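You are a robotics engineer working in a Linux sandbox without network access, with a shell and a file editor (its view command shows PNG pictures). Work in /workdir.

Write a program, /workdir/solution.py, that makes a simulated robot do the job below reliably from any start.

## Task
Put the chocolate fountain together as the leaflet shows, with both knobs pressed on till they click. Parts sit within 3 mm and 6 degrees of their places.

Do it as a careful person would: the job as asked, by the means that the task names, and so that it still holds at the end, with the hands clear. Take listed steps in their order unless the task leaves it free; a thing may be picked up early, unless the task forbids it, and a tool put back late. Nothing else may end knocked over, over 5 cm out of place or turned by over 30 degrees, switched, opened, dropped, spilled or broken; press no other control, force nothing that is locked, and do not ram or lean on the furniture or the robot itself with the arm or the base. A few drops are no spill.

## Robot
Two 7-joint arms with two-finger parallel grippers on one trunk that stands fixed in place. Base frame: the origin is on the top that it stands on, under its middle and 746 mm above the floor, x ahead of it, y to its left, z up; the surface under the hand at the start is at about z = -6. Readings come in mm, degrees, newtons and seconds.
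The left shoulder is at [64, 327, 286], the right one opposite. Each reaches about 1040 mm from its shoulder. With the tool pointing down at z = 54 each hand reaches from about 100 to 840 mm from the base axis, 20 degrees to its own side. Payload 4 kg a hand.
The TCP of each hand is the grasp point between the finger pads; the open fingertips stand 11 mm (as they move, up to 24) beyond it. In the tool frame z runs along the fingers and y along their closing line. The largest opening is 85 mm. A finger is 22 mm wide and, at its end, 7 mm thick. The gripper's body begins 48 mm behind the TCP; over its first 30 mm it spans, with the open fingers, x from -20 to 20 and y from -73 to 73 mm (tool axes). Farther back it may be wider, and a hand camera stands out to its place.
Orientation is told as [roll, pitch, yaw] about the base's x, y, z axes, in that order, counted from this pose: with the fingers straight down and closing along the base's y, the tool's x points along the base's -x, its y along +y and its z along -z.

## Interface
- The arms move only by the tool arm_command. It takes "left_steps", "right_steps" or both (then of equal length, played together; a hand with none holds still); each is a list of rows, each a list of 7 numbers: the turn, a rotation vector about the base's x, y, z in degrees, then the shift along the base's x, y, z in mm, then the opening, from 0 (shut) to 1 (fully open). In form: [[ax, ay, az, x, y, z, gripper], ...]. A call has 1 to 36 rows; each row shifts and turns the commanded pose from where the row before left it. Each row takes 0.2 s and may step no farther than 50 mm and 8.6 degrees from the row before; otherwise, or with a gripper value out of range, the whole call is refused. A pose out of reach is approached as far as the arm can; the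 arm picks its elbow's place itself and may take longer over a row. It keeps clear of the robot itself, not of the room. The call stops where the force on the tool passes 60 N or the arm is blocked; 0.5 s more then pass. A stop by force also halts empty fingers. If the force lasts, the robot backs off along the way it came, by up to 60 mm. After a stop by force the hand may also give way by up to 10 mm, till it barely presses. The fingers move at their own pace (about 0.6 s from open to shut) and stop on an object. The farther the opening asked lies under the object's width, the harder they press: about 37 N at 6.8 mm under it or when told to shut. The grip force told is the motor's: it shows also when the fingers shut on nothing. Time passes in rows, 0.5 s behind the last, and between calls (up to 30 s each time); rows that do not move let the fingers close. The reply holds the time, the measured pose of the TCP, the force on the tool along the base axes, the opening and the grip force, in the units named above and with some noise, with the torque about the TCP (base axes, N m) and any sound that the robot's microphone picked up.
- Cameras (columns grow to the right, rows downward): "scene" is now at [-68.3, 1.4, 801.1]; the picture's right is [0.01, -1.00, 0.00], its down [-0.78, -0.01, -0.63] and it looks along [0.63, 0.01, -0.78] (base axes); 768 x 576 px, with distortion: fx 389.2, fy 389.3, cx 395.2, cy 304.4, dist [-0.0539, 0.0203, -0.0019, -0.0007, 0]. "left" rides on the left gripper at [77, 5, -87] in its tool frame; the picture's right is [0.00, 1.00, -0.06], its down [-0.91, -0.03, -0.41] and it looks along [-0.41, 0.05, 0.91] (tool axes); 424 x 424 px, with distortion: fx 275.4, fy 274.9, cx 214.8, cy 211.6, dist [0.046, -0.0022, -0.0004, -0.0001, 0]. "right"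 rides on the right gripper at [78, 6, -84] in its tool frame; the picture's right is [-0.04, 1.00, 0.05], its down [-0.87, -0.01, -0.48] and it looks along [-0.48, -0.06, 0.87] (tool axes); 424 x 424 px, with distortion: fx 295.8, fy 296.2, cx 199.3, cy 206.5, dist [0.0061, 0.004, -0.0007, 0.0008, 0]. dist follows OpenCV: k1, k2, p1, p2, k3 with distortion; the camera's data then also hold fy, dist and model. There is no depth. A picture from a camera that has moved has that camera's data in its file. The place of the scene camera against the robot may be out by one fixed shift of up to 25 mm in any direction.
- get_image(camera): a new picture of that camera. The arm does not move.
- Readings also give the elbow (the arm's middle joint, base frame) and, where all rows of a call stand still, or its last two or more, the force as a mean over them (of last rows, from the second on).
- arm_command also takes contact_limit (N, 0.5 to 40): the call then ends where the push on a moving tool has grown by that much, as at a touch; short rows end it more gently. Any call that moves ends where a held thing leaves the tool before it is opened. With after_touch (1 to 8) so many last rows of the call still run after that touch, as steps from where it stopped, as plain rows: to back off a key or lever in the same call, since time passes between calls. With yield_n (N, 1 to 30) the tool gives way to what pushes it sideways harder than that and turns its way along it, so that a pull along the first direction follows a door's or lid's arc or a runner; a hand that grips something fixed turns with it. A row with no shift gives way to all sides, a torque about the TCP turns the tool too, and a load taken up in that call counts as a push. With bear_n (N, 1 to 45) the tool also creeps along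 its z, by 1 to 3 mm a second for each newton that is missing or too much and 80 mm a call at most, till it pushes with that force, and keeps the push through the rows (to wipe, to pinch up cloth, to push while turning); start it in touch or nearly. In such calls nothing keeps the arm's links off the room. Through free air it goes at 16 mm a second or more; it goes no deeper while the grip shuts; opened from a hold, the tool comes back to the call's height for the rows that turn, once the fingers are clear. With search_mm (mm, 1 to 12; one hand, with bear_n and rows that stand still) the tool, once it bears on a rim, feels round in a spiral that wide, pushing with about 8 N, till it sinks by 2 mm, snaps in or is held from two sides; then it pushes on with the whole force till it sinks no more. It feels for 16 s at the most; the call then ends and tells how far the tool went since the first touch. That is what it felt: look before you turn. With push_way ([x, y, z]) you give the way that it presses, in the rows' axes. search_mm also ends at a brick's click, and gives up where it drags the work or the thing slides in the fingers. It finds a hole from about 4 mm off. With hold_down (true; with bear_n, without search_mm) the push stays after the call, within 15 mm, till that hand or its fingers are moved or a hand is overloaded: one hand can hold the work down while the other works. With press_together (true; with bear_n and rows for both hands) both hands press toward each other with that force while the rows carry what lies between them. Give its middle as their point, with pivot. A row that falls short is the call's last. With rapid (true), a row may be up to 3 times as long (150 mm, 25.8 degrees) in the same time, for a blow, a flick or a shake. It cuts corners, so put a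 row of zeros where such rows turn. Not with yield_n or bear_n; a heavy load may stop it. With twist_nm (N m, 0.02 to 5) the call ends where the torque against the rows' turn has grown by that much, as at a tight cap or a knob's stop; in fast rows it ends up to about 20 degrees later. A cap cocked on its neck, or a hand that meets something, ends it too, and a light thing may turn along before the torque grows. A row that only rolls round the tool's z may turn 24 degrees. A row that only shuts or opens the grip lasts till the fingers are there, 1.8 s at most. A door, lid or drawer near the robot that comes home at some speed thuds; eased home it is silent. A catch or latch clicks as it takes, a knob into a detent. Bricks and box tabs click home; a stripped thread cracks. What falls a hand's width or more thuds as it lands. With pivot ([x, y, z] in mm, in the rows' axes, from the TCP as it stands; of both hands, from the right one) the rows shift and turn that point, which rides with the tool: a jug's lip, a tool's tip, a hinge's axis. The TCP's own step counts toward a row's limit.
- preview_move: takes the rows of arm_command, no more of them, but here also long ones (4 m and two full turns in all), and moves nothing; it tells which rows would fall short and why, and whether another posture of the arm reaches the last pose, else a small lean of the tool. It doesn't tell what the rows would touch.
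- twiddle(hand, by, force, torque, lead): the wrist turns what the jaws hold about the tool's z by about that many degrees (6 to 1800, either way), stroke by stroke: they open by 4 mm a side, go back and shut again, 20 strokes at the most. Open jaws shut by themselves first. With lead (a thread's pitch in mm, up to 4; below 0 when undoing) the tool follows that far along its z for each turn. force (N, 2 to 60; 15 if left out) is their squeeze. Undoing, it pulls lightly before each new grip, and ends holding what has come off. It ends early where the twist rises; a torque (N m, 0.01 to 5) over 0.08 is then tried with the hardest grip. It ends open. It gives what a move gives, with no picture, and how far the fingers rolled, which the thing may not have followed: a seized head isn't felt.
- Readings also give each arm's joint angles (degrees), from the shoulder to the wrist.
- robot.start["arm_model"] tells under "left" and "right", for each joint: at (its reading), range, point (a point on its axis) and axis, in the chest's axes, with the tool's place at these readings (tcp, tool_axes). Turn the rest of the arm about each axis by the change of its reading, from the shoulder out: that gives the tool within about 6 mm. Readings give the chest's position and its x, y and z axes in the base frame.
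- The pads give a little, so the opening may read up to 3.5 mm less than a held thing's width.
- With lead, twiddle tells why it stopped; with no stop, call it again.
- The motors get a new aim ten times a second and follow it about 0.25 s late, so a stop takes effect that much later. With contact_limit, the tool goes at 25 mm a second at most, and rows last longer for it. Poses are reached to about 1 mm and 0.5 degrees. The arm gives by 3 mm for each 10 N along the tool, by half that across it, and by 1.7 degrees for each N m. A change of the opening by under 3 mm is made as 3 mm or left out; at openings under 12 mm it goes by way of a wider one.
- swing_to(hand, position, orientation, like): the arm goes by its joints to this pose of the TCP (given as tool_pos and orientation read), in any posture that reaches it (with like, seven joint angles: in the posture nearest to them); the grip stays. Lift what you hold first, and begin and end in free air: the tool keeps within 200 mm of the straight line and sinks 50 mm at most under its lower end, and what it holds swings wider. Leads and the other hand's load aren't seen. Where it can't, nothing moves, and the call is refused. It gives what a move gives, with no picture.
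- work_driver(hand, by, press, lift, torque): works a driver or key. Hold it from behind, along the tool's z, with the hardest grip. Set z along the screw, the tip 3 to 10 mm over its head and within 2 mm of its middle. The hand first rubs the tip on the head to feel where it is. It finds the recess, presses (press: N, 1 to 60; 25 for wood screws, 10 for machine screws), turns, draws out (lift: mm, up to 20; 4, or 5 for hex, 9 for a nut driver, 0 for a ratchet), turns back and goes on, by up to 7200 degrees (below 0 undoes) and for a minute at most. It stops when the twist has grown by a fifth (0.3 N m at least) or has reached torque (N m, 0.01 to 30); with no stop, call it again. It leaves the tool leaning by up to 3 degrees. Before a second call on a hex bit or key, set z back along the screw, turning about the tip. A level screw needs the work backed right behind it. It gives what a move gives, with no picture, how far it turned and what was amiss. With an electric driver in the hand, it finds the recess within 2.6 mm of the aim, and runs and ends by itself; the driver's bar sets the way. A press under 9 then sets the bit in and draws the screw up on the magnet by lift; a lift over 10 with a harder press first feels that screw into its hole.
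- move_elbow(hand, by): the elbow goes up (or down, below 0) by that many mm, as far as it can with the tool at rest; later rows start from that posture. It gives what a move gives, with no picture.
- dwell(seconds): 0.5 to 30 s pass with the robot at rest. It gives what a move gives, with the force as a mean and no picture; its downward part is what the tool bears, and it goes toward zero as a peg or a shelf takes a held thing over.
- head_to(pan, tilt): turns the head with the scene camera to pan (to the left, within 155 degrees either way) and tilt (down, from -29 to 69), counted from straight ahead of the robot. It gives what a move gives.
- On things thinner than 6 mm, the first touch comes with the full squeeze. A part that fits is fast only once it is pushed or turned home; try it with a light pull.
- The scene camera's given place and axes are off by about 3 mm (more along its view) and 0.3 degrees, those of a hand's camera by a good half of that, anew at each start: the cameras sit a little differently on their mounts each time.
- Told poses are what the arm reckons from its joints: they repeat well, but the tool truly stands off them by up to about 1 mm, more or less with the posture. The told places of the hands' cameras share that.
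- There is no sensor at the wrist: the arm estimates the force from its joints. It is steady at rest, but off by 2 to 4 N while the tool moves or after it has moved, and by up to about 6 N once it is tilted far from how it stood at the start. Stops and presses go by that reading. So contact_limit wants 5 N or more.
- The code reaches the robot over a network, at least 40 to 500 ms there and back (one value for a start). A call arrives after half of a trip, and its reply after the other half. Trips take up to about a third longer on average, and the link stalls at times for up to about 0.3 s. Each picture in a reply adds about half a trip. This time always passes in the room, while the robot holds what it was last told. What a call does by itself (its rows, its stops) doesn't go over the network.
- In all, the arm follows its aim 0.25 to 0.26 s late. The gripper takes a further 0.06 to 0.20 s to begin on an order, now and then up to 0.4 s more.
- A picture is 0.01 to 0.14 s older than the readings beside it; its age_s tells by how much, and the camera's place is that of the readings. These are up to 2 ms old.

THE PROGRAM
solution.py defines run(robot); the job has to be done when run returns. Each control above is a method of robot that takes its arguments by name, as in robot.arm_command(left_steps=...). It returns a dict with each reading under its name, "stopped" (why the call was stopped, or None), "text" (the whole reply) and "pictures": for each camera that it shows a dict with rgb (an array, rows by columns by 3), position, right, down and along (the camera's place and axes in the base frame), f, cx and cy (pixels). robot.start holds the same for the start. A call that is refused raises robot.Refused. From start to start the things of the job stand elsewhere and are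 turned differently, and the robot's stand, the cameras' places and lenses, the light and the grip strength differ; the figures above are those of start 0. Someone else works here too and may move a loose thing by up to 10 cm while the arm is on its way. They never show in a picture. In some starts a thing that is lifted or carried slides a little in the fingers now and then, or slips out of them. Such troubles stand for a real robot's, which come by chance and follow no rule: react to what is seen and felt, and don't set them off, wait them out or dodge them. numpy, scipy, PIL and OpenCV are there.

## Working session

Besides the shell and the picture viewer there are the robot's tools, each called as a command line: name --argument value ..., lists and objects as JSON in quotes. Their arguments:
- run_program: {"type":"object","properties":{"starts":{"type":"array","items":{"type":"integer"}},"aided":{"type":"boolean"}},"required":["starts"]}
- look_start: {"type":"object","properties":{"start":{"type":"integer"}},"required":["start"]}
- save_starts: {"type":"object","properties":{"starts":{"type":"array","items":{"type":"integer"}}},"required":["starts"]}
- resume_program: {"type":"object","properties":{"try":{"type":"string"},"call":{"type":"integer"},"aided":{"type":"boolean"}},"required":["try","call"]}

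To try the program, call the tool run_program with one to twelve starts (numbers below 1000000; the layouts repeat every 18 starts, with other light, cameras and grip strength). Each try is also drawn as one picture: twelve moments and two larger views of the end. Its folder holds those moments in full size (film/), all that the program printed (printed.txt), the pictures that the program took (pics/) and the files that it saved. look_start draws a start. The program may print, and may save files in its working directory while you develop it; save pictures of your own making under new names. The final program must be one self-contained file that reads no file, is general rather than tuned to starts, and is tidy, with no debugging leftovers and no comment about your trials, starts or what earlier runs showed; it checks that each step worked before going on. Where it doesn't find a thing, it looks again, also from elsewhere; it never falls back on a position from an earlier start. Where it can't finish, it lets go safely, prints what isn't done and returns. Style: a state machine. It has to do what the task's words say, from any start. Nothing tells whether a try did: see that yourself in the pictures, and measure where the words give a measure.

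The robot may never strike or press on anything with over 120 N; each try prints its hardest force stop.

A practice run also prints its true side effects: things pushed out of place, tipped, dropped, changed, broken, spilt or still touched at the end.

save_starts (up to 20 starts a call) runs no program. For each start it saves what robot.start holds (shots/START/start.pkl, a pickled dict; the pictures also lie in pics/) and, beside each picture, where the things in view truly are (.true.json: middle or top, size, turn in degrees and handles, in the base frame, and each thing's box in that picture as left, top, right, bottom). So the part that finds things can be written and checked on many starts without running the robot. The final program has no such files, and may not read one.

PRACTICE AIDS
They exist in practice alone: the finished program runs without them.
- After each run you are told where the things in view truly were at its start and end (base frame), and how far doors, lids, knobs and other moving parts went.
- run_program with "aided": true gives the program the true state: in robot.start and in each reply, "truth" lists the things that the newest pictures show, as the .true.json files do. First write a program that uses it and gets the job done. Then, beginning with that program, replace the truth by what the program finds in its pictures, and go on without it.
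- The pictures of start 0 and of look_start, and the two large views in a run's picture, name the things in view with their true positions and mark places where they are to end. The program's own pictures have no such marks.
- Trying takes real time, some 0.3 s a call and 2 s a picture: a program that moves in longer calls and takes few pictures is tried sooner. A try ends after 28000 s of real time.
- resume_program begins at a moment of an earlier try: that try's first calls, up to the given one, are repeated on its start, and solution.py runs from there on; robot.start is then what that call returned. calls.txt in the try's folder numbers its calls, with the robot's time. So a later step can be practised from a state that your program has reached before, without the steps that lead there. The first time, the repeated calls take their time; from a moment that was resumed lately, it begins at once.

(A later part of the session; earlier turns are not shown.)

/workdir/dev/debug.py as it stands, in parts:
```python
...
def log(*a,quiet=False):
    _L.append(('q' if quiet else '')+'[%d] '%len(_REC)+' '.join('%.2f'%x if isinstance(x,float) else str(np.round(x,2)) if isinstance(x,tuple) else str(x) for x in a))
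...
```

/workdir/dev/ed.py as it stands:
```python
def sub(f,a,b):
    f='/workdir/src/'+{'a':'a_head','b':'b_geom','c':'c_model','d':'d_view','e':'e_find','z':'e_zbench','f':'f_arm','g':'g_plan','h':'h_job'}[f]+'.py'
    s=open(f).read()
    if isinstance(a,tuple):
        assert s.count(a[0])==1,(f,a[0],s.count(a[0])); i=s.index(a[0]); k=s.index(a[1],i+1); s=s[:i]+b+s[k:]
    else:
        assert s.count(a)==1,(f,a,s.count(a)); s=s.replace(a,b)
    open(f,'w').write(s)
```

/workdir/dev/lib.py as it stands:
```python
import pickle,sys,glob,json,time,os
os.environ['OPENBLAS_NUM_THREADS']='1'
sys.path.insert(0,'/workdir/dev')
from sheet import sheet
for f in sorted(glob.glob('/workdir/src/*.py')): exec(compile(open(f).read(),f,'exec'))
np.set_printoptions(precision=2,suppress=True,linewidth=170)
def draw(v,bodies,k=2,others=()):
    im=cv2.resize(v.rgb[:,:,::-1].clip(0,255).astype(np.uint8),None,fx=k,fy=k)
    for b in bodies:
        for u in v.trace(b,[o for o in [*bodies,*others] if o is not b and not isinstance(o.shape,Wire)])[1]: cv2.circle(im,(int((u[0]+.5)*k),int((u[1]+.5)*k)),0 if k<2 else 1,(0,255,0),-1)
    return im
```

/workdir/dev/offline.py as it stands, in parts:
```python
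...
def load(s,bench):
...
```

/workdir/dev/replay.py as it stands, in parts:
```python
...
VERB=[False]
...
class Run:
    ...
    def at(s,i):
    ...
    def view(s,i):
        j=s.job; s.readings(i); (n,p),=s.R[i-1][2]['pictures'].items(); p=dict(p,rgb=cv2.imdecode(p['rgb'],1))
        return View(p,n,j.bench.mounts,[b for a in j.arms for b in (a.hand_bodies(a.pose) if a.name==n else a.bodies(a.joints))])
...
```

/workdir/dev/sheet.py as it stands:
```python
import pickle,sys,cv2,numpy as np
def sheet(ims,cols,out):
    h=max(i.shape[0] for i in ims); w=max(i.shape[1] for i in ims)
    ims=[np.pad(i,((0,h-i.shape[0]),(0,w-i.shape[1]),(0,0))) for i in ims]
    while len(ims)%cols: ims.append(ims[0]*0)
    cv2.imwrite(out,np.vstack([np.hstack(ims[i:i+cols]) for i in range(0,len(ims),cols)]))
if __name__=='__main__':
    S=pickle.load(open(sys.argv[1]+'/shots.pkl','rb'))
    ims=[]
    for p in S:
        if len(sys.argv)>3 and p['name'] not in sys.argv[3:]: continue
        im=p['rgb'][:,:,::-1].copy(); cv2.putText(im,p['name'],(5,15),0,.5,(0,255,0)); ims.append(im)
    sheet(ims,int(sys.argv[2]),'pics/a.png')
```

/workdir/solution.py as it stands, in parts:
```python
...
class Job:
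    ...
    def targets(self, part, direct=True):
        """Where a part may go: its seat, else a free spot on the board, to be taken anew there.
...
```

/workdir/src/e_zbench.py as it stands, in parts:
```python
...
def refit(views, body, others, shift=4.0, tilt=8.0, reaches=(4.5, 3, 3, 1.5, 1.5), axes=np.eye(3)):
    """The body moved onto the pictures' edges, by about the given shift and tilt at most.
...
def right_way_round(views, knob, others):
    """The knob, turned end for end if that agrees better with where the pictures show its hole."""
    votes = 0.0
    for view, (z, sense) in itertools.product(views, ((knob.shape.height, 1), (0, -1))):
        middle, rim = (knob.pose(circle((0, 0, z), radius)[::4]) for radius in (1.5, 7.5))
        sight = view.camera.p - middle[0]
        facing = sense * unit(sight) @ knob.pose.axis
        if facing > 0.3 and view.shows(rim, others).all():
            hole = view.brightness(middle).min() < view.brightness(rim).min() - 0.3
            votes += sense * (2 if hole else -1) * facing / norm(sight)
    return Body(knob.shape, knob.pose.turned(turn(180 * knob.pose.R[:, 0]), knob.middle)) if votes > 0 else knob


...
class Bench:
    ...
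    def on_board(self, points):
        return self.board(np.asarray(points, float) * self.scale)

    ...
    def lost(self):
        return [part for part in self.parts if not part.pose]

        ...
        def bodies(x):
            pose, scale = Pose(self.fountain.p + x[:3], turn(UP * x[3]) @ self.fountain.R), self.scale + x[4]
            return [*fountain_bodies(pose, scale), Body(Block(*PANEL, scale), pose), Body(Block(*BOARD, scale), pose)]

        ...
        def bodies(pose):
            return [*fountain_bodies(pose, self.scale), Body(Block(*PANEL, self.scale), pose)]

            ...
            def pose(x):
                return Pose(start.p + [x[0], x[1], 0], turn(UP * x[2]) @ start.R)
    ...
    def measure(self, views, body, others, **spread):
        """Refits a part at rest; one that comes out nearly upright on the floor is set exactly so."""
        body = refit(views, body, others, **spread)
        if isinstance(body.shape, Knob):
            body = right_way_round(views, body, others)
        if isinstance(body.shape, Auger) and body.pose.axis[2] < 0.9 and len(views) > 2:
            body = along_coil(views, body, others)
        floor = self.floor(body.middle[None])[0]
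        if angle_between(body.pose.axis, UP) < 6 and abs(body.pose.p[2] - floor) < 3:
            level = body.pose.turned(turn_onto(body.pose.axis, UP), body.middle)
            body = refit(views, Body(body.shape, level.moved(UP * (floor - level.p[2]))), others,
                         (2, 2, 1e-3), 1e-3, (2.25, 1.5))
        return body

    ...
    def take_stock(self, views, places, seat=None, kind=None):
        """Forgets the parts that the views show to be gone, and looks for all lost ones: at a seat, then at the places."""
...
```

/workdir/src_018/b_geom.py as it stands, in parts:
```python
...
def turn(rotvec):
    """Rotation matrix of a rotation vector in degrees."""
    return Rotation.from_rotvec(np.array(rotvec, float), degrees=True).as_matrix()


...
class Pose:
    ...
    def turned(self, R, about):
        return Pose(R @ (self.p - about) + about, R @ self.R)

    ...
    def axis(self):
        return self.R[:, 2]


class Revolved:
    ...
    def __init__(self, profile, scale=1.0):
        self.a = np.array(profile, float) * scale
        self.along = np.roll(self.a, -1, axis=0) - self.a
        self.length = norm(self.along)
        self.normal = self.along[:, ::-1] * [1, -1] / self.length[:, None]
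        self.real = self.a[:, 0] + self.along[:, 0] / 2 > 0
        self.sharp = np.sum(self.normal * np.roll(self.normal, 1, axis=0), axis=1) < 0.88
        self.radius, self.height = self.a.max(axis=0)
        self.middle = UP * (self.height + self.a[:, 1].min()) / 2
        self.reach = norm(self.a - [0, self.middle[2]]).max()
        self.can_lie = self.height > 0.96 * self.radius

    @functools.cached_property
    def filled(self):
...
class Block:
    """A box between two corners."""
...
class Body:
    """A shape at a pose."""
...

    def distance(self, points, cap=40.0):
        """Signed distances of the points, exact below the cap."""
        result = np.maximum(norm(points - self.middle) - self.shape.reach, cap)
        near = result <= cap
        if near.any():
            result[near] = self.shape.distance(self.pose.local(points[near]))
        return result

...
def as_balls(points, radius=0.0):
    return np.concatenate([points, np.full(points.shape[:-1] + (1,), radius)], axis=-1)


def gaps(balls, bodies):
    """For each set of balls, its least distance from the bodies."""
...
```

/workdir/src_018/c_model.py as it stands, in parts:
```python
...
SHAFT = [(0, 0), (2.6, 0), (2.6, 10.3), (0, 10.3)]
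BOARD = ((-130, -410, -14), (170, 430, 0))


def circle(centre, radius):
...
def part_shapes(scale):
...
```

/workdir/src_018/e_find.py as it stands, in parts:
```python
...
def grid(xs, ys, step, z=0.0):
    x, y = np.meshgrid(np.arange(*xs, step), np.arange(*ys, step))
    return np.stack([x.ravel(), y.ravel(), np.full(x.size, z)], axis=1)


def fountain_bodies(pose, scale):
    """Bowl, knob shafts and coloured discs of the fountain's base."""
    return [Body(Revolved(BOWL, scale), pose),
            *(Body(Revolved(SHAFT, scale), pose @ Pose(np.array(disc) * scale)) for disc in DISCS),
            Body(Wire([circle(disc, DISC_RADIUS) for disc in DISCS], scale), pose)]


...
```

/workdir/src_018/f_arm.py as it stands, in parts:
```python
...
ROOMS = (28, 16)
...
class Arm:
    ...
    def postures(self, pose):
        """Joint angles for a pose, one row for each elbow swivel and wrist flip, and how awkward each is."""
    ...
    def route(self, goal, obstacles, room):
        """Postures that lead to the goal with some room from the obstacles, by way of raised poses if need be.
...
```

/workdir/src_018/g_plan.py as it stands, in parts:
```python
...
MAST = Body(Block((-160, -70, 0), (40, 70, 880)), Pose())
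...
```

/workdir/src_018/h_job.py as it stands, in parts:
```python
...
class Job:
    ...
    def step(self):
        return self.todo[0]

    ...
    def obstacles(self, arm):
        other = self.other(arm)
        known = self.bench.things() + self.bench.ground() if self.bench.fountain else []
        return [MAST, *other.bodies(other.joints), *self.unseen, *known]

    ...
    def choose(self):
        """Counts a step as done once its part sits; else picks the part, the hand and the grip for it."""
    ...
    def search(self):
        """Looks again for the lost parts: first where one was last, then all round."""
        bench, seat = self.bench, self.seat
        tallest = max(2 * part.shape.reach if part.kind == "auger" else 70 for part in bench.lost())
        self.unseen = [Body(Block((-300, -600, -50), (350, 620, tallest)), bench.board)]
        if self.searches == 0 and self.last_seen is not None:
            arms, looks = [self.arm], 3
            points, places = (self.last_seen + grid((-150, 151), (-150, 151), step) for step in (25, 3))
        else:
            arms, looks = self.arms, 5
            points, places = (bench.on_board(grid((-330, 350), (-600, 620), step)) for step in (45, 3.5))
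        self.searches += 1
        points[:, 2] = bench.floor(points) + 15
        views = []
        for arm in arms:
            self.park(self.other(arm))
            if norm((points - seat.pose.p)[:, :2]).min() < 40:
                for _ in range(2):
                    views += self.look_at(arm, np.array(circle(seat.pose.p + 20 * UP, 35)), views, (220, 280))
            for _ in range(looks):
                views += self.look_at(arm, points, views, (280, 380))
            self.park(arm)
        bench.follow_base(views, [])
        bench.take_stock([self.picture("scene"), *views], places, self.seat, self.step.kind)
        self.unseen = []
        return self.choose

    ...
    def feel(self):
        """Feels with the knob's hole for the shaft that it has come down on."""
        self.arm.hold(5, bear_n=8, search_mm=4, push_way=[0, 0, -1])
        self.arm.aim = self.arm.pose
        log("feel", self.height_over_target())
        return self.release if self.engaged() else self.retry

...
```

View /workdir/pics/a.png

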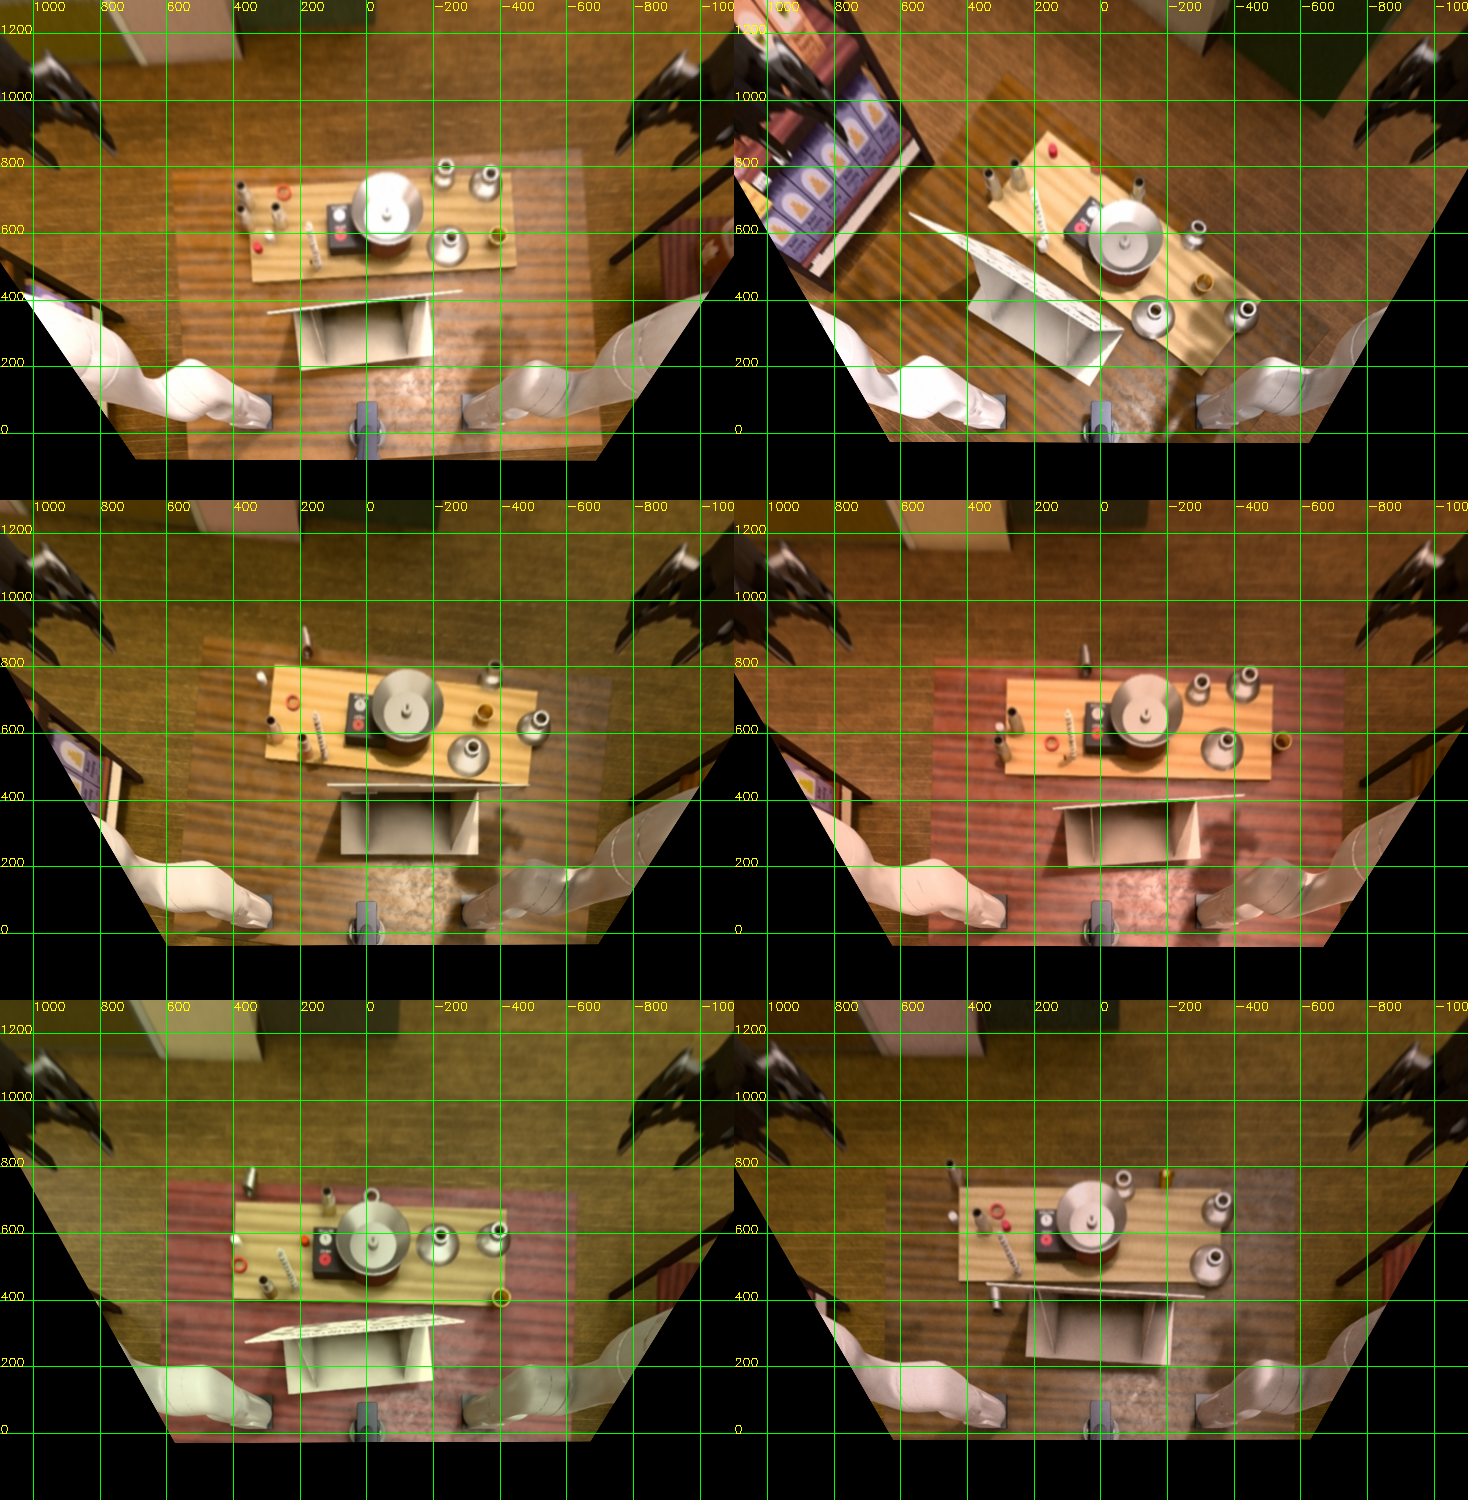

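```bash
cd /workdir; cat > dev/knobs.py <<'EOF'
import pickle,glob,numpy as np,sys,re
np.set_printoptions(precision=1,suppress=True,linewidth=200)
for d in sorted(sum((glob.glob('/workdir/runs/'+g) for g in sys.argv[1:]),[])):
    st,R=pickle.load(open(d+'/rec.pkl','rb')); L=open(d+'/log.txt').read().split('\n')
    kind=None
    def T(i,kind):
        return next((t for k in range(i-1,max(i-4,0),-1) if isinstance(R[k][2],dict) for t in R[k][2].get('truth') or [] if t['name']==kind),None)
    for n,l in enumerate(L):
        m=re.match(r'q?\[(\d+)\] (.*)',l)
        if not m: continue
        i,s=int(m[1]),m[2]
        if s.startswith('== plan'): kind=' '.join(s.split()[2:4]) if 'knob' in s else None; arm=s.split()[4]; tilt=re.search(r'tilt (\d+)',s)[1]; ev=[]
        if not kind: continue
        if s.startswith('held'): held=i; hs=s
        if s.startswith('shifts'): sh=s
        if s.startswith(('touch','feel')): ev.append(' '.join(s.split()[:2]))
        if s.startswith('release'):
            fin=T(i+5,kind); pre=T(held+1,kind)
            if fin and pre: print(d[-11:],kind[:4],arm[0],tilt,'pre',np.array(pre['centre'][:2])-fin['centre'][:2],pre.get('tilt'),ev,sh[7:], 'dt',round(R[i-1][2]['clock']-R[i-2][2]['clock']))
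EOF
python3 dev/knobs.py '019*' '015*'
```

```text
015_start58 heat l 0 pre [-1.  0.] 1 ['touch 0.65'] [-0.03 -1.07  0.14] 0.00 dt 2
015_start58 moto l 0 pre [-1. -1.] 1 ['touch 0.98'] [0.68 0.3  0.56] 0.00 dt 3
015_start59 heat l 0 pre [0. 0.] 0 ['touch 0.58'] [-0.01 -0.57 -0.32] 0.00 dt 2
015_start59 moto l 0 pre [0. 0.] 1 ['touch 1.68'] [-0.09 -0.25 -0.05] [-1.18 -0.46 -0.41] 61.02 dt 3
015_start60 heat l 0 pre [ 0. -1.] 2 ['touch 0.68'] [-0.77  0.22 -0.38] 0.00 dt 2
015_start60 moto l 10 pre [0. 0.] 3 ['touch 1.22'] [-0.35  0.11  0.28] 0.00 dt 2
015_start66 heat l 0 pre [0. 0.] 2 ['touch 0.88'] [-0.44  0.33 -0.3 ] 0.00 dt 2
015_start66 moto l 10 pre [0. 1.] 2 ['touch 1.20'] [-0.03 -0.2  -0.  ] 0.00 dt 3
015_start67 heat l 0 pre [-1.  0.] 1 ['touch 0.67'] [ 0.56 -0.28 -0.44] 0.00 dt 2
015_start67 moto l 0 pre [-1.  0.] 1 ['touch 0.61'] [ 0.19  0.2  -0.12] 0.00 dt 3
015_start68 heat l 20 pre [0. 0.] 2 ['touch 0.46'] [-0.69 -0.25  0.  ] [-0.01 -1.54 -1.01] 44.19 dt 3
015_start68 moto l 0 pre [0. 0.] 2 ['touch 0.73'] [-0.47  0.22  0.05] [-0.11 -1.4  -0.84] 64.81 dt 3
015_start69 heat l 0 pre [1. 1.] 2 ['touch 0.75'] [ 0.16 -0.13 -0.35] 0.00 dt 2
015_start69 moto r 0 pre [ 0. -1.] 3 ['touch 1.54'] [-0.12  0.31 -0.23] [-0.4   0.08  0.36] 46.76 dt 3
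015_start70 heat r 10 pre [1. 0.] 1 ['touch 0.69'] [-0.5  -0.51  0.05] [ 0.22 -0.6  -0.11] 79.09 dt 2
015_start70 moto l 20 pre [-1.  1.] 2 ['touch 0.74'] [-0.11 -0.32 -0.01] 0.00 dt 3
015_start71 heat r 0 pre [-1.  1.] 1 ['touch 7.16', 'feel 0.05'] [ 0.2  -0.18 -0.04] [-0.1  -0.66 -0.06] 66.28 dt 4
015_start71 moto l 0 pre [ 1. -1.] 1 ['touch 7.49', 'feel 0.90'] [-0.28 -0.36  0.13] 0.00 dt 7
015_start72 heat r 0 pre [ 0. -1.] 0 ['touch 1.07'] [-0.12 -0.45  0.12] [ 0.19 -0.62 -0.19] 83.39 dt 3
015_start72 moto l 0 pre [0. 0.] 1 ['touch 1.21'] [-0.34  0.34  0.27] [ 0.04 -0.54  0.03] 54.61 dt 2
019_start85 heat l 0 pre [-1.  0.] 1 ['touch 0.91'] [-1.25  0.01 -0.55] [-0.43 -0.2  -0.07] 75.05 dt 2
019_start85 moto l 0 pre [0. 1.] 2 ['touch 1.26'] [ 0.17  0.08 -0.14] [0.28 0.83 0.01] 62.60 dt 2
019_start86 heat l 20 pre [0. 0.] 2 ['touch 0.66'] [0.17 0.26 0.12] [ 0.79 -0.01 -0.15] 38.77 dt 2
019_start86 moto l 0 pre [0. 0.] 2 ['touch 1.20'] [0.04 0.16 0.07] [0.59 0.03 0.05] 12.01 dt 2
019_start87 heat l 0 pre [0. 1.] 0 ['touch 0.77'] [ 0.7  -0.34 -0.3 ] [-0.24 -0.05 -0.01] 34.62 dt 2
019_start87 moto r 0 pre [-1.  0.] 3 ['touch 1.58'] [0.43 0.2  0.53] [-0.02  0.33 -0.8 ] 84.07 dt 2
019_start88 heat r 10 pre [0. 1.] 3 ['touch 8.41', 'feel 1.41'] [ 0.37 -1.18  0.08] [-0.34 -0.29 -0.34] 73.45 dt 4
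019_start88 moto l 0 pre [-1.  0.] 0 ['touch 1.47'] [-0.03  0.05  0.78] [ 0.11 -0.2  -0.  ] 77.37 dt 3
019_start89 heat r 0 pre [4. 0.] 1 ['touch 7.92', 'feel 1.32'] [ 0.13 -0.09  0.22] [-0.44 -0.92 -0.08] 43.66 dt 18
019_start89 moto l 0 pre [2. 0.] 0 ['touch 8.84', 'feel 0.25'] [ 0.7   0.32 -0.17] [ 0.89 -0.4   0.23] 61.13 dt 5
019_start90 heat r 0 pre [1. 0.] 1 ['touch 0.34'] [ 0.86 -0.15 -0.16] [ 1.04 -1.1   0.47] 80.40 dt 2
019_start90 moto l 0 pre [-1.  1.] 2 ['touch 1.62'] [1.02 1.34 0.17] [ 1.99 -0.21  0.14] 68.54 dt 3
019_start91 heat l 0 pre [-1.  1.] 1 ['touch 0.62'] [-0.48 -0.51 -0.5 ] [0. 0. 0.] 80.20 dt 3
019_start91 moto l 0 pre [-1.  1.] 1 ['touch 1.70'] [-0.43  0.03 -0.1 ] [ 0.74 -0.32  0.05] 70.52 dt 3
019_start92 heat l 0 pre [0. 1.] 1 ['touch 7.30', 'feel -0.10'] [-0.29 -0.34 -0.33] [ 0.39  0.15 -0.01] 77.27 dt 3
019_start92 moto l 0 pre [0. 0.] 1 ['touch 1.27'] [ 0.13 -0.45  0.58] [0.59 0.76 0.26] 82.68 dt 2
019_start93 heat l 0 pre [0. 1.] 5 ['touch 1.10'] [ 0.63 -1.02 -0.3 ] [0. 0. 0.] 26.94 dt 2
019_start93 moto l 0 pre [1. 0.] 2 ['touch 0.09'] [0.07 0.54 0.  ] [0.5  0.55 0.18] 67.20 dt 2
019_start94 heat l 0 pre [0. 0.] 0 ['touch 8.08', 'feel 0.68'] [ 0.31  0.68 -0.16] [ 0.59 -0.66  0.09] 65.11 dt 3
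019_start94 moto l 0 pre [0. 0.] 2 ['touch 0.65'] [0.31 0.5  0.05] [ 0.59 -0.43 -0.11] 67.59 dt 3
019_start96 heat l 0 pre [0. 0.] 2 ['touch 0.40'] [-0.53  0.7  -0.17] [ 0.23 -0.38 -0.15] 77.63 dt 2
019_start96 moto l 10 pre [0. 0.] 2 ['touch 1.61'] [-0.91  0.96  0.35] [-0.3   0.78  0.56] 76.97 dt 2
```

```bash
cd /workdir; sed -n '/== plan heat/,$p' runs/019_start89/log.txt | cut -c1-150 | head -24; python3 dev/rec.py 019_start89 truth 440 heat; cat > /tmp/k.py <<'EOF'
exec(open('/workdir/dev/replay.py').read())
r=Run('019_start89'); ims=[]
for i in (461,462,465,466):
    j=r.at(466); v=r.view(i); ims.append(draw(v,[j.arm.held,*fountain_bodies(j.bench.fountain,j.bench.scale)]))
sheet(ims,2,'/workdir/pics/a.png')
EOF
python3 /tmp/k.py
```

```text
[439] == plan heat knob right [ 715. -134.   13.] tilt 0 az 0 cost 0.71 1.48 cpu 2.34 clock 1005.80
[445] look 0.63 [ 0.94  1.13 -0.  ] 0.00 [0.63 0.58]
[448] look 0.55 [ 0.31 -0.   -0.  ] 0.00 [0.55 0.5 ]
[450] look 0.45 [ 0.24  0.12 -0.  ] 0.00 [0.45 0.4 ]
[452] grasp 25.10 25.30 39.2
[453] carry [558.48  11.26  43.12] 0.23
q[462] base 0.43 0.45 0.65 [ 0.77 -0.3   0.  ]
q[462] shifts [0.07 0.   0.04] [-0.36 -0.95 -0.12] 45.81
[462] held 2 [0.45 0.42 0.42 0.43 0.41] [-0.91  0.64  0.47] [-0.44  1.24  0.  ]
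q[466] base 0.44 0.46 0.57 [ 0.65 -0.1   0.  ]
q[466] shifts [ 0.13 -0.09  0.22] [-0.44 -0.92 -0.08] 43.66
[466] held 2 [0.42 0.39 0.39 0.38 0.37] [ 0.81 -0.16 -0.96] [-0.08  0.04  0.  ]
[468] touch 7.92 5.36 [-0.1 -0.7  0.4]
[469] feel 1.32
[469] release 1.32 [-1.4  9.7  5.4]
q[474] base 0.46 0.50 1.27 [-1.08  0.46  0.  ]
q[474] shifts [ 0.42 -0.11  0.22] [ 3.08 -0.57  0.45] 49.10
[474] over heat knob 2 [0.37 0.37 0.19 0.32] [0.54 0.4  1.27] 2.59
[483] press 14 [ 0.62  0.04 -0.12] [-5.5 -4.4 14.5]
[484] press 19 [ 0.92  0.24 -0.32] [-7.  -5.7 19. ]
[485]    HEARD snap
[485] press 24 [ 0.82 -0.36 -1.12] [-8.  -6.4 24.1]
[488] == plan motor knob left [608. 300.  -0.] tilt 0 az 80 cost 0.14 0.77 cpu 0.60 clock 1125.20
[492] look 0.60 [ 0.65 -0.38  0.  ] 0.00 [0.6  0.55]
453 heat knob [716.0, -133.0, 58.0] 0 [49.0, 66.0] 
454 heat knob [716.0, -133.0, 168.0] 0 [159.0, 176.0] 
455 heat knob [559.0, 10.0, 185.0] 0 [177.0, 194.0] 
456 heat knob [559.0, 10.0, 75.0] 0 [66.0, 83.0] 
463 heat knob [559.0, 11.0, 74.0] 1 [65.0, 83.0] 
464 heat knob [559.0, 11.0, 66.0] 1 [57.0, 74.0] 
467 heat knob [559.0, 11.0, 65.0] 1 [56.0, 74.0] 
468 heat knob [559.0, 11.0, 59.0] 1 [50.0, 68.0] 
469 heat knob [555.0, 11.0, 52.0] 1 [44.0, 61.0] 
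470 heat knob [555.0, 11.0, 52.0] 0 [44.0, 61.0] 
484 heat knob [555.0, 11.0, 52.0] 2 [43.0, 61.0] 
485 heat knob [555.0, 11.0, 51.0] 2 [42.0, 60.0] 
486 heat knob [555.0, 11.0, 51.0] 0 [43.0, 60.0] 
```

View /workdir/pics/a.png

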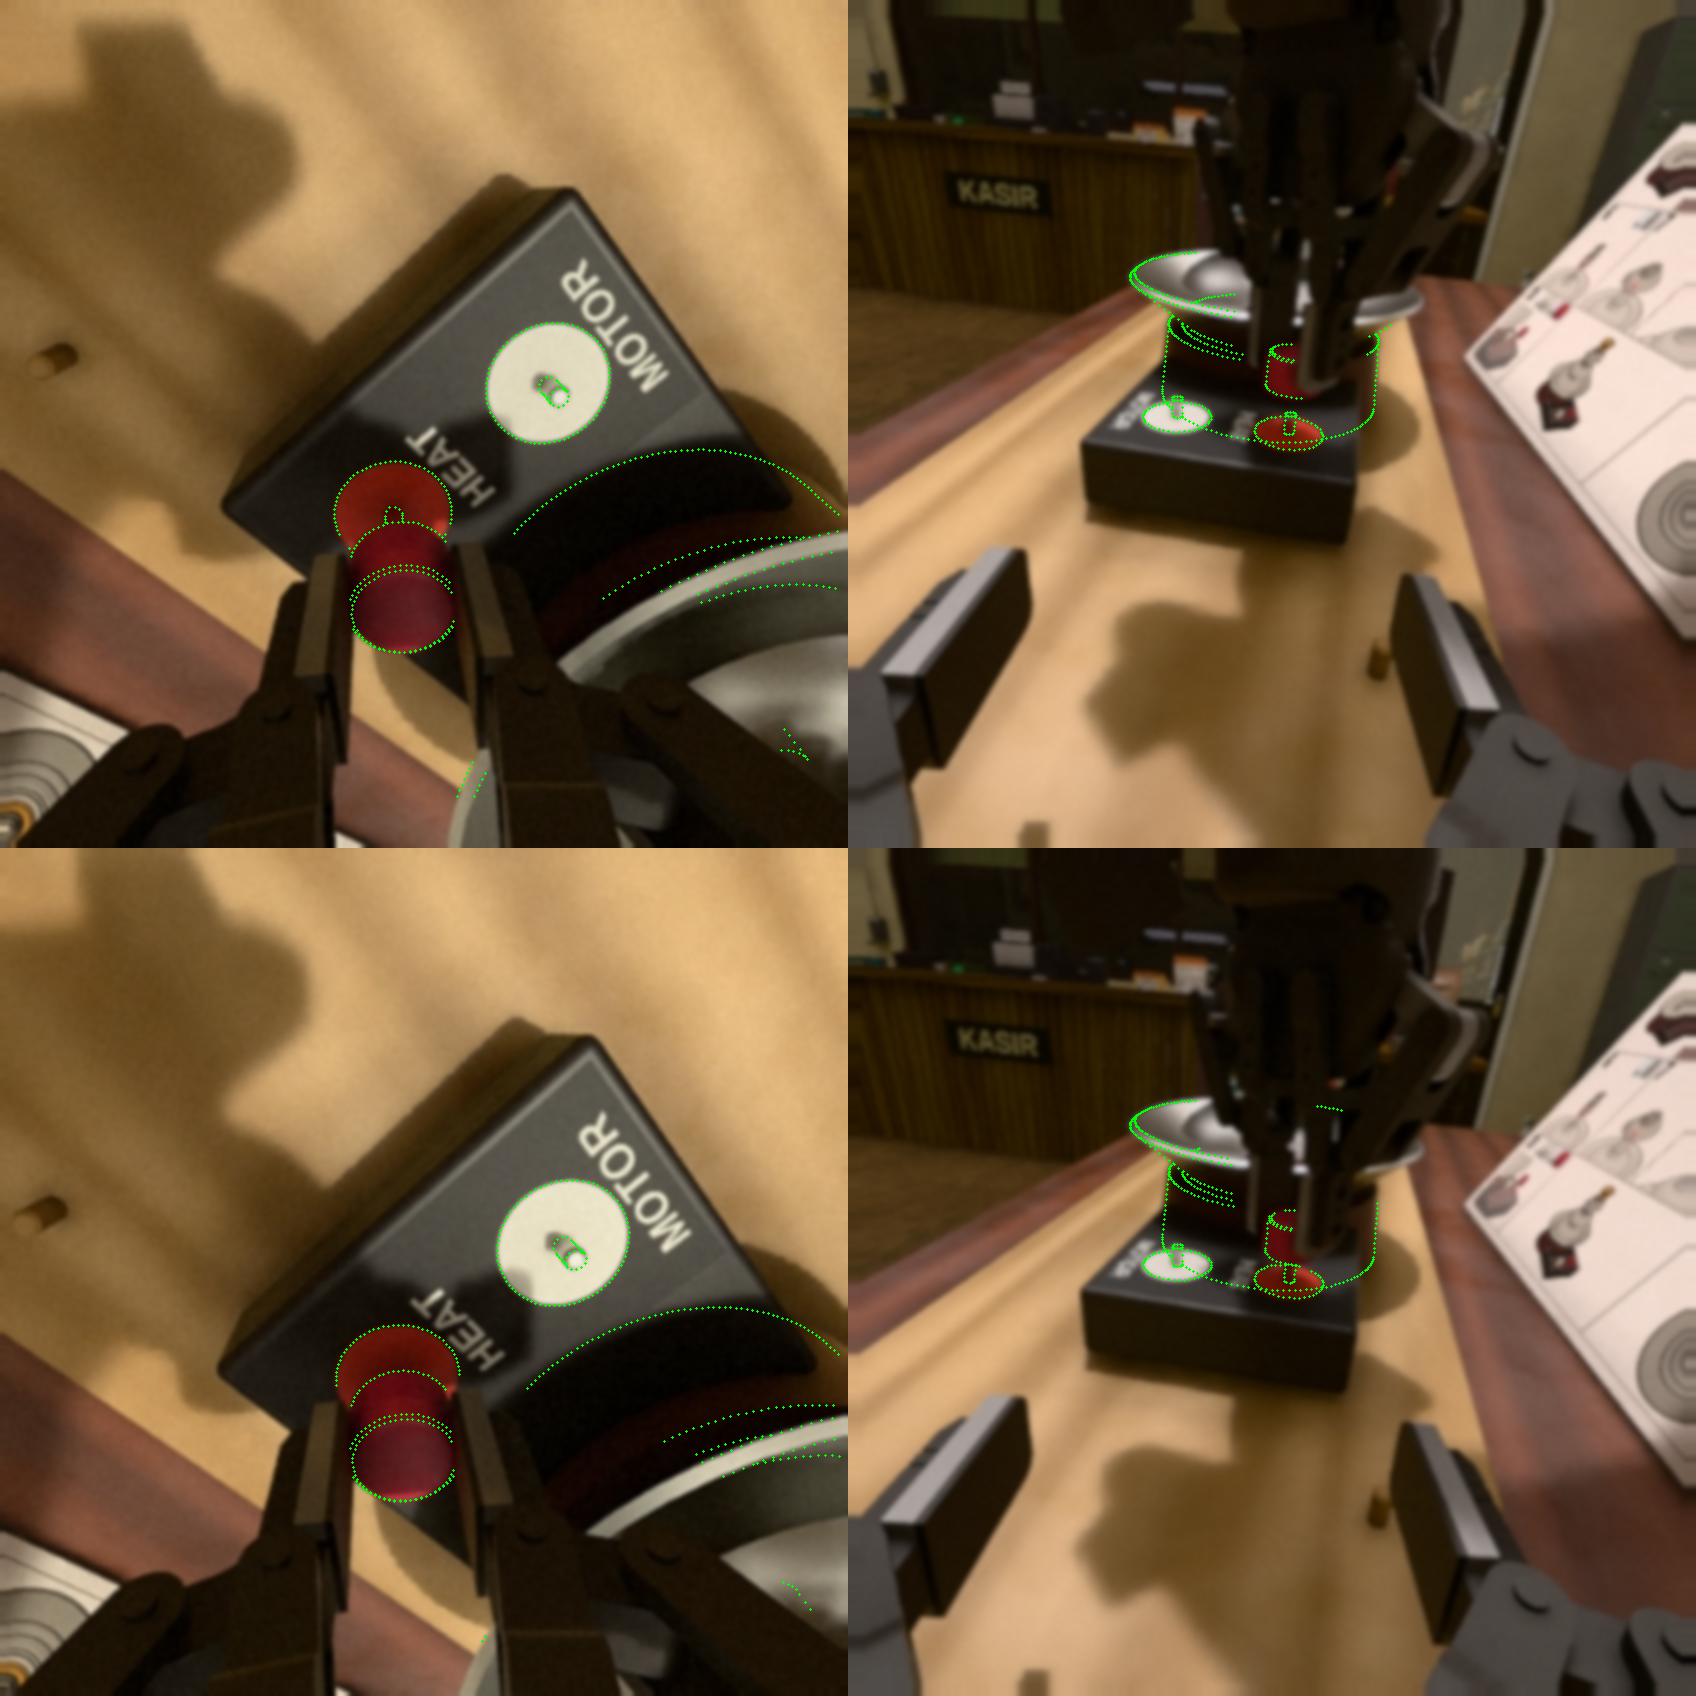

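```bash
cd /workdir; cp -r src src_019; python3 - <<'EOF'
exec(open('/workdir/dev/ed.py').read())
sub('h','search_mm=4','search_mm=2.5')
sub('c','''BOARD = ((-130, -410, -14), (170, 430, 0))
''','''BOARD = ((-130, -410, -14), (170, 430, 0))
TABLE = ((-620, -650), (280, 670))
''')
sub('h','''        self.unseen = [Body(Block((-300, -600, -50), (350, 620, tallest)), bench.board)]
''','''        self.unseen = [Body(Block((*TABLE[0], -50), (*TABLE[1], tallest)), bench.board)]
''')
sub('h','''            arms, looks = self.arms, 5
            points, places = (bench.on_board(grid((-330, 350), (-600, 620), step)) for step in (45, 3.5))
        self.searches += 1
''','''            arms, looks = self.arms, 6
            points, places = (bench.on_board(grid(*zip(*TABLE), step)) for step in (45, 3.5))
        self.searches += 1
        feet = [MAST, *(arm.bodies(arm.rest)[0] for arm in self.arms)]
        points, places = (spots[gaps(as_balls(spots * [1, 1, 0])[:, None], feet) > 10] for spots in (points, places))
''')
sub('h','first where one was last, then all round.','first where one was last, then all over the table.')
sub('b','''        self.can_lie = self.height > 0.96 * self.radius
''','''        self.can_lie = self.height > 0.96 * self.radius
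        self.reversible = np.allclose(self.a[::-1], self.a * [1, -1] + [0, self.height])
''')
sub('b','''    def distance(self, points, cap=40.0):
''','''    def reversed(self):
        return Body(self.shape, self.pose.turned(turn(180 * self.pose.R[:, 0]), self.middle))

    def distance(self, points, cap=40.0):
''')
sub('z','''    return Body(knob.shape, knob.pose.turned(turn(180 * knob.pose.R[:, 0]), knob.middle)) if votes > 0 else knob
''','''    return knob.reversed() if votes > 0 else knob
''')
sub('z','''        body = refit(views, body, others, **spread)
        if isinstance(body.shape, Knob):
''','''        body = refit(views, body, others, **spread)
        if body.shape.reversible and body.pose.axis[2] < 0:
            body = body.reversed()
        if isinstance(body.shape, Knob):
''')
EOF
cat > /tmp/t.py <<'EOF'
exec(open('/workdir/dev/replay.py').read())
print({k:s.reversible for k,s in part_shapes(.95).items()})
VERB[0]=True
r=Run('019_start95'); own=[i for i in r.S if 348<i<=392]
j=r.at(392); vs=[r.view(n) for n in own]; b=j.bench
places=b.on_board(grid(*zip(*TABLE),3.5)); feet=[MAST,*(a.bodies(a.rest)[0] for a in j.arms)]
places=places[gaps(as_balls(places*[1,1,0])[:,None],feet)>10]
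p=b.lost()[0]; t=time.process_time(); b.take_stock(vs,places,j.seat,j.step.kind); print(time.process_time()-t)
if p.pose:
    j.searches=3; print(j.choose(), j.plan.arm.name, j.plan.cost, j.plan.pick.postures[0])
    print([len(j.plan.arm.route(j.plan.pick.postures[0],j.obstacles(j.plan.arm),x)) for x in ROOMS])
EOF
time python3 /tmp/t.py
```

```text
{'large tier': False, 'medium tier': False, 'small tier': False, 'tube': False, 'crown': False, 'seal ring': True, 'heat knob': False, 'motor knob': False, 'auger': False}
    look 0.6 [-0.73  0.87  0.  ] 0.0 [0.6  0.55]
    look 0.45 [-0.21  0.54  0.55] 0.25 [0.45 0.4 ]
    look 0.53 [ 0.47 -0.69 -0.  ] 0.0 [0.53 0.48]
    look 0.6 [ 1.08  0.43 -0.  ] 0.0 [0.6  0.55]
    over tube 15 [0.15 0.15 0.06 0.11] [ 2.98  0.72 -0.5 ] 2.89
    locate tube upright_poses 0.38 None None
    locate tube fallen_poses 0.45 [197.34 378.6   11.71] 85.14
    locate tube propped_poses 0.48 [197.34 378.6   11.71] 85.14
51.473583665
<bound method Job.reach of <__main__.Job object at 0x7fc5344d92b0>> right 8.475811975440694 [ 60.86  65.51 -25.    43.81   2.58  69.15 155.23]
[3, 3]
real	0m56.606s
user	0m54.265s
sys	0m1.553s
```

```bash
cd /workdir; python3 dev/mkresume.py 019_start95 331
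```

```text
327 grasp 5
```

resume_program --try "019_start95" --call 331 --aided true

```text
start 95: the program ran to its end; ended at 1743 s after 401 calls; force stops 0; side effects: none; picture: runs/020_start95/film.png
truly, at the start (base frame, mm): seal ring middle [654.0, 306.0, 7.0]; auger middle [470.0, 243.0, 77.0], turned 115.0 degrees; tower tube middle [748.0, 423.0, 20.0], turned 143.0 degrees; large fountain tier middle [496.0, -326.0, 22.0], turned -44.0 degrees; tower tube middle [387.0, 309.0, 9.0], turned 96.0 degrees; medium fountain tier middle [655.0, -347.0, 22.0], turned 164.0 degrees; tower tube middle [600.0, 340.0, 33.0], turned -162.0 degrees; small fountain tier middle [718.0, -65.0, 22.0], turned 129.0 degrees; fountain crown middle [744.0, -191.0, 10.0], turned 150.0 degrees; heat knob middle [605.0, 278.0, 12.0], turned 175.0 degrees; motor knob middle [640.0, 439.0, -1.0], turned -142.0 degrees; chocolate fountain leaflet middle [315.0, 3.0, 128.0], turned 87.0 degrees; chocolate fountain base middle [569.0, 58.0, 47.0], turned 90.0 degrees; fountain work board middle [587.0, 33.0, 5.0], turned 90.0 degrees
truly, at the end (base frame, mm): large fountain tier middle [569.0, 23.0, 99.0], turned 13.0 degrees; tower tube middle [569.0, 23.0, 195.0], turned -113.0 degrees; medium fountain tier middle [569.0, 23.0, 149.0], turned -175.0 degrees; small fountain tier middle [568.0, 24.0, 199.0], turned 138.0 degrees; fountain crown middle [569.0, 24.0, 229.0], turned -178.0 degrees; heat knob middle [542.0, 154.0, 50.0], turned 157.0 degrees; motor knob middle [597.0, 153.0, 50.0], turned -171.0 degrees
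The fountain is put together, and both knobs have clicked.
```

```bash
cd /workdir; grep -E 'SETBACK|SEARCH|thud|STOP|REFUSED|plan|locate|feel' runs/020_start95/log.txt | cut -c1-160
```

```text
q[17] locate tube upright_poses 0.38 None None
q[17] locate tube fallen_poses 0.38 None None
q[17] locate tube propped_poses 0.38 None None
[17] SEARCH [568.17  23.56   5.25] 92.24 cpu 24.90 lost ['tube']
q[77] locate tube upright_poses 0.38 None None
q[77] locate tube fallen_poses 0.45 [199.43 381.37   7.76] 93.09
q[77] locate tube propped_poses 0.48 [199.43 381.37   7.76] 93.09
[77] SEARCH [568.17  23.56   5.25] 92.24 cpu 58.15 lost []
[77] SETBACK in choose there is no way to take the tube
q[141] locate tube upright_poses 0.38 None None
q[141] locate tube fallen_poses 0.52 [196.85 379.97  10.03] 88.60
[141] SEARCH [568.17  23.56   5.25] 92.24 cpu 54.80 lost []
[141] SETBACK in choose there is no way to take the tube
q[208] locate tube upright_poses 0.38 None None
q[208] locate tube fallen_poses 0.56 [197.66 381.88  10.94] 90.64
[208] SEARCH [568.17  23.56   5.25] 92.24 cpu 54.97 lost []
[208] == plan tube right [198. 382.  11.] tilt 98 az 225 cost 2.18 9.47 cpu 3.20 clock 1337.50
[223] REFUSED swing_to it found no way there; nothing moved
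[225] REFUSED swing_to it found no way there; nothing moved
[251] == plan small tier right [716. -65.  23.] tilt 15 az 10 cost 0.17 1.26 cpu 0.29 clock 1441.90
[285] == plan crown right [ 743. -191.   11.] tilt 30 az 0 cost 0.13 2.11 cpu 0.28 clock 1509.20
[316] == plan heat knob left [605. 277.  14.] tilt 0 az 120 cost 0.14 0.53 cpu 0.37 clock 1566.60
[343]    STOP arm_command stopped in row 5 (left hand): it sank and bears again, or is held from two sides; the commanded pose is now the measured one
[343] feel 0.10
[359] == plan motor knob left [640. 438.   1.] tilt 0 az 100 cost 0.13 0.50 cpu 0.70 clock 1662.10
```

```bash
cd /workdir; cp -r src src_020; cat > dev/clean.sh <<'EOF'
cd /workdir; cat src/*.py | grep -v '^\s*log(' > solution.py
python3 - <<'PY'
import ast,re,collections
s=open('solution.py').read(); t=ast.parse(s)
words=collections.Counter(re.findall(r'[A-Za-z_]\w*',s))
for n in ast.walk(t):
    if isinstance(n,(ast.FunctionDef,ast.ClassDef)) and words[n.name]<2 and not n.name.startswith('__'): print('unused def',n.name)
    if isinstance(n,ast.Attribute) and isinstance(n.ctx,ast.Store) and not any(isinstance(m,ast.Attribute) and m.attr==n.attr and isinstance(m.ctx,ast.Load) for m in ast.walk(t)): print('unused attr',n.attr)
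    if isinstance(n,ast.FunctionDef):
        st={m.id for m in ast.walk(n) if isinstance(m,ast.Name) and isinstance(m.ctx,ast.Store)}|{a.arg for a in n.args.args}
        ld={m.id for m in ast.walk(n) if isinstance(m,ast.Name) and isinstance(m.ctx,ast.Load)}
        if st-ld-{'_','self'}: print('unused local',n.name,st-ld-{'_','self'})
for n in t.body:
    if isinstance(n,ast.Assign):
        for m in ast.walk(n.targets[0]):
            if isinstance(m,ast.Name) and words[m.id]<2: print('unused const',m.id)
    if isinstance(n,(ast.Import,ast.ImportFrom)):
        for a in n.names:
            if words[a.asname or a.name]<2: print('unused import',a.name)
L=s.split('\n')
for i,l in enumerate(L,1):
    if len(l)>120: print(i,len(l),l.strip())
    if re.search(r'\blog\(|truth|debug|open\(|pickle|start \d',l) and 'np.log' not in l: print('??',i,l)
print(len(L),'lines; triple blanks',s.count('\n\n\n\n'))
PY
EOF
bash dev/clean.sh; grep -n -B3 -A2 '^# ---' solution.py | cut -c1-100
```

```text
unused local outline {'eye'}
390 122 spans = [np.linspace(low + radius, high - radius, int(np.ceil((high - low - 2 * radius) / (1.6 * radius) - 1e-6)) + 1)
435 121 self.rgb = cv2.GaussianBlur(cv2.remap(rgb, *maps, cv2.INTER_CUBIC, borderMode=cv2.BORDER_REPLICATE), (0, 0), 0.8)
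647 122 return Wire([[(x, 90, z), (x, y, z), (-x, y, z), (-x, 90, z)], *(circle(disc, DISC_RADIUS) for disc in DISCS)], scale)
656 121 place = places[i] + fit(views, lambda x: [Body(bowl, Pose(places[i] + x))], (5, 5, 4), reaches=(4.5, 3, 1.5))
918 123 """Forgets the parts that the views show to be gone, and looks for all lost ones: at a seat, then at the places."""
948 121 votes = [view.shows(spots, others) * (view.striking[view.cells(view.pixels(spots))] - 0.5) for view in views]
979 124 bodies = [refit(views, start, others, (2, 1, 2), (1, 2.5, 1), (6, 4.5, 3, 3, 1.5, 1.5), tool.R) for start in starts]
982 122 marks = [self.mark(kind, found, views, others, True) - doubt / len(views) for found, doubt in zip(bodies, doubts)]
1064 127 EXITS = [(25, 0), (55, 0), (110, 0), (110, 70), (170, 0), (190, 110), (225, 0), (280, 60), (330, 170), (0, -80), (90, -80)]
1196 125 return all(np.all(gaps(self.balls(joints[i::3]), obstacles) >= np.minimum(wanted[i::3], room)) for i in range(3))
1213 133 for first, last in sorted(itertools.product(outs, ins), key=lambda pair: norm(pair[0][0] - start) + norm(pair[1][0] - goal)):
1322 124 "auger": [Grip(122, 20.6, (0, 15, 30, 45, 60, 75, 90)), *(Grip(low, 20.6, (60, 75, 90, 100)) for low in (100, 80, 60))],
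1394 121 balls = [np.c_[pose(local[:, :3]), local[:, 3]] for local, pose in [(hand_balls(round(width)), tool), *stations]]
1879 121 way = nearest_passage(arm, passages(arm, self.seat.pose, tips, backward, backward, 0, self.scene(arm, knob)))
1961 lines; triple blanks 0
12-from scipy.spatial import ConvexHull
13-from scipy.spatial.transform import Rotation
14-
15:# ------------------------------------------------------------------ geometry
16-
17-UP = np.array([0.0, 0.0, 1.0])
--
271-    return least.reshape(balls.shape[:-1]).min(axis=-1)
272-
273-
274:# ------------------------------------------------------------------- shapes
275-# Shapes at full size; their common scale is measured at every start. The fountain's frame has i
276-# origin under the bowl's middle, with y toward the knob panel.
--
408-    return turn(UP * azimuth) @ turn([0, -tilt, 0]) @ np.diag([1.0, -1.0, -1.0])
409-
410-
411:# -------------------------------------------------------------------- seeing
412-
413-def camera_pose(picture):
--
1017-        return (share + 0.22 * gleam(kind, body, views, others)) * sight / (sight + 0.15)
1018-
1019-
1020:# -------------------------------------------------------------------- moving
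1021-
1022-class Setback(Exception):
--
1293-            raise Setback(f"the part has left the {self.name} hand")
1294-
1295-
1296:# ------------------------------------------------------------------ planning
1297-
1298-# seat: where the part's foot ends, in the fountain's frame; rims: the heights of its foot at w
--
1466-    return [posture for worth, posture in sorted(options, key=lambda option: -option[0]) if wor
1467-
1468-
1469:# ------------------------------------------------------------------- the job
1470-
1471-PATIENCE = 10
```

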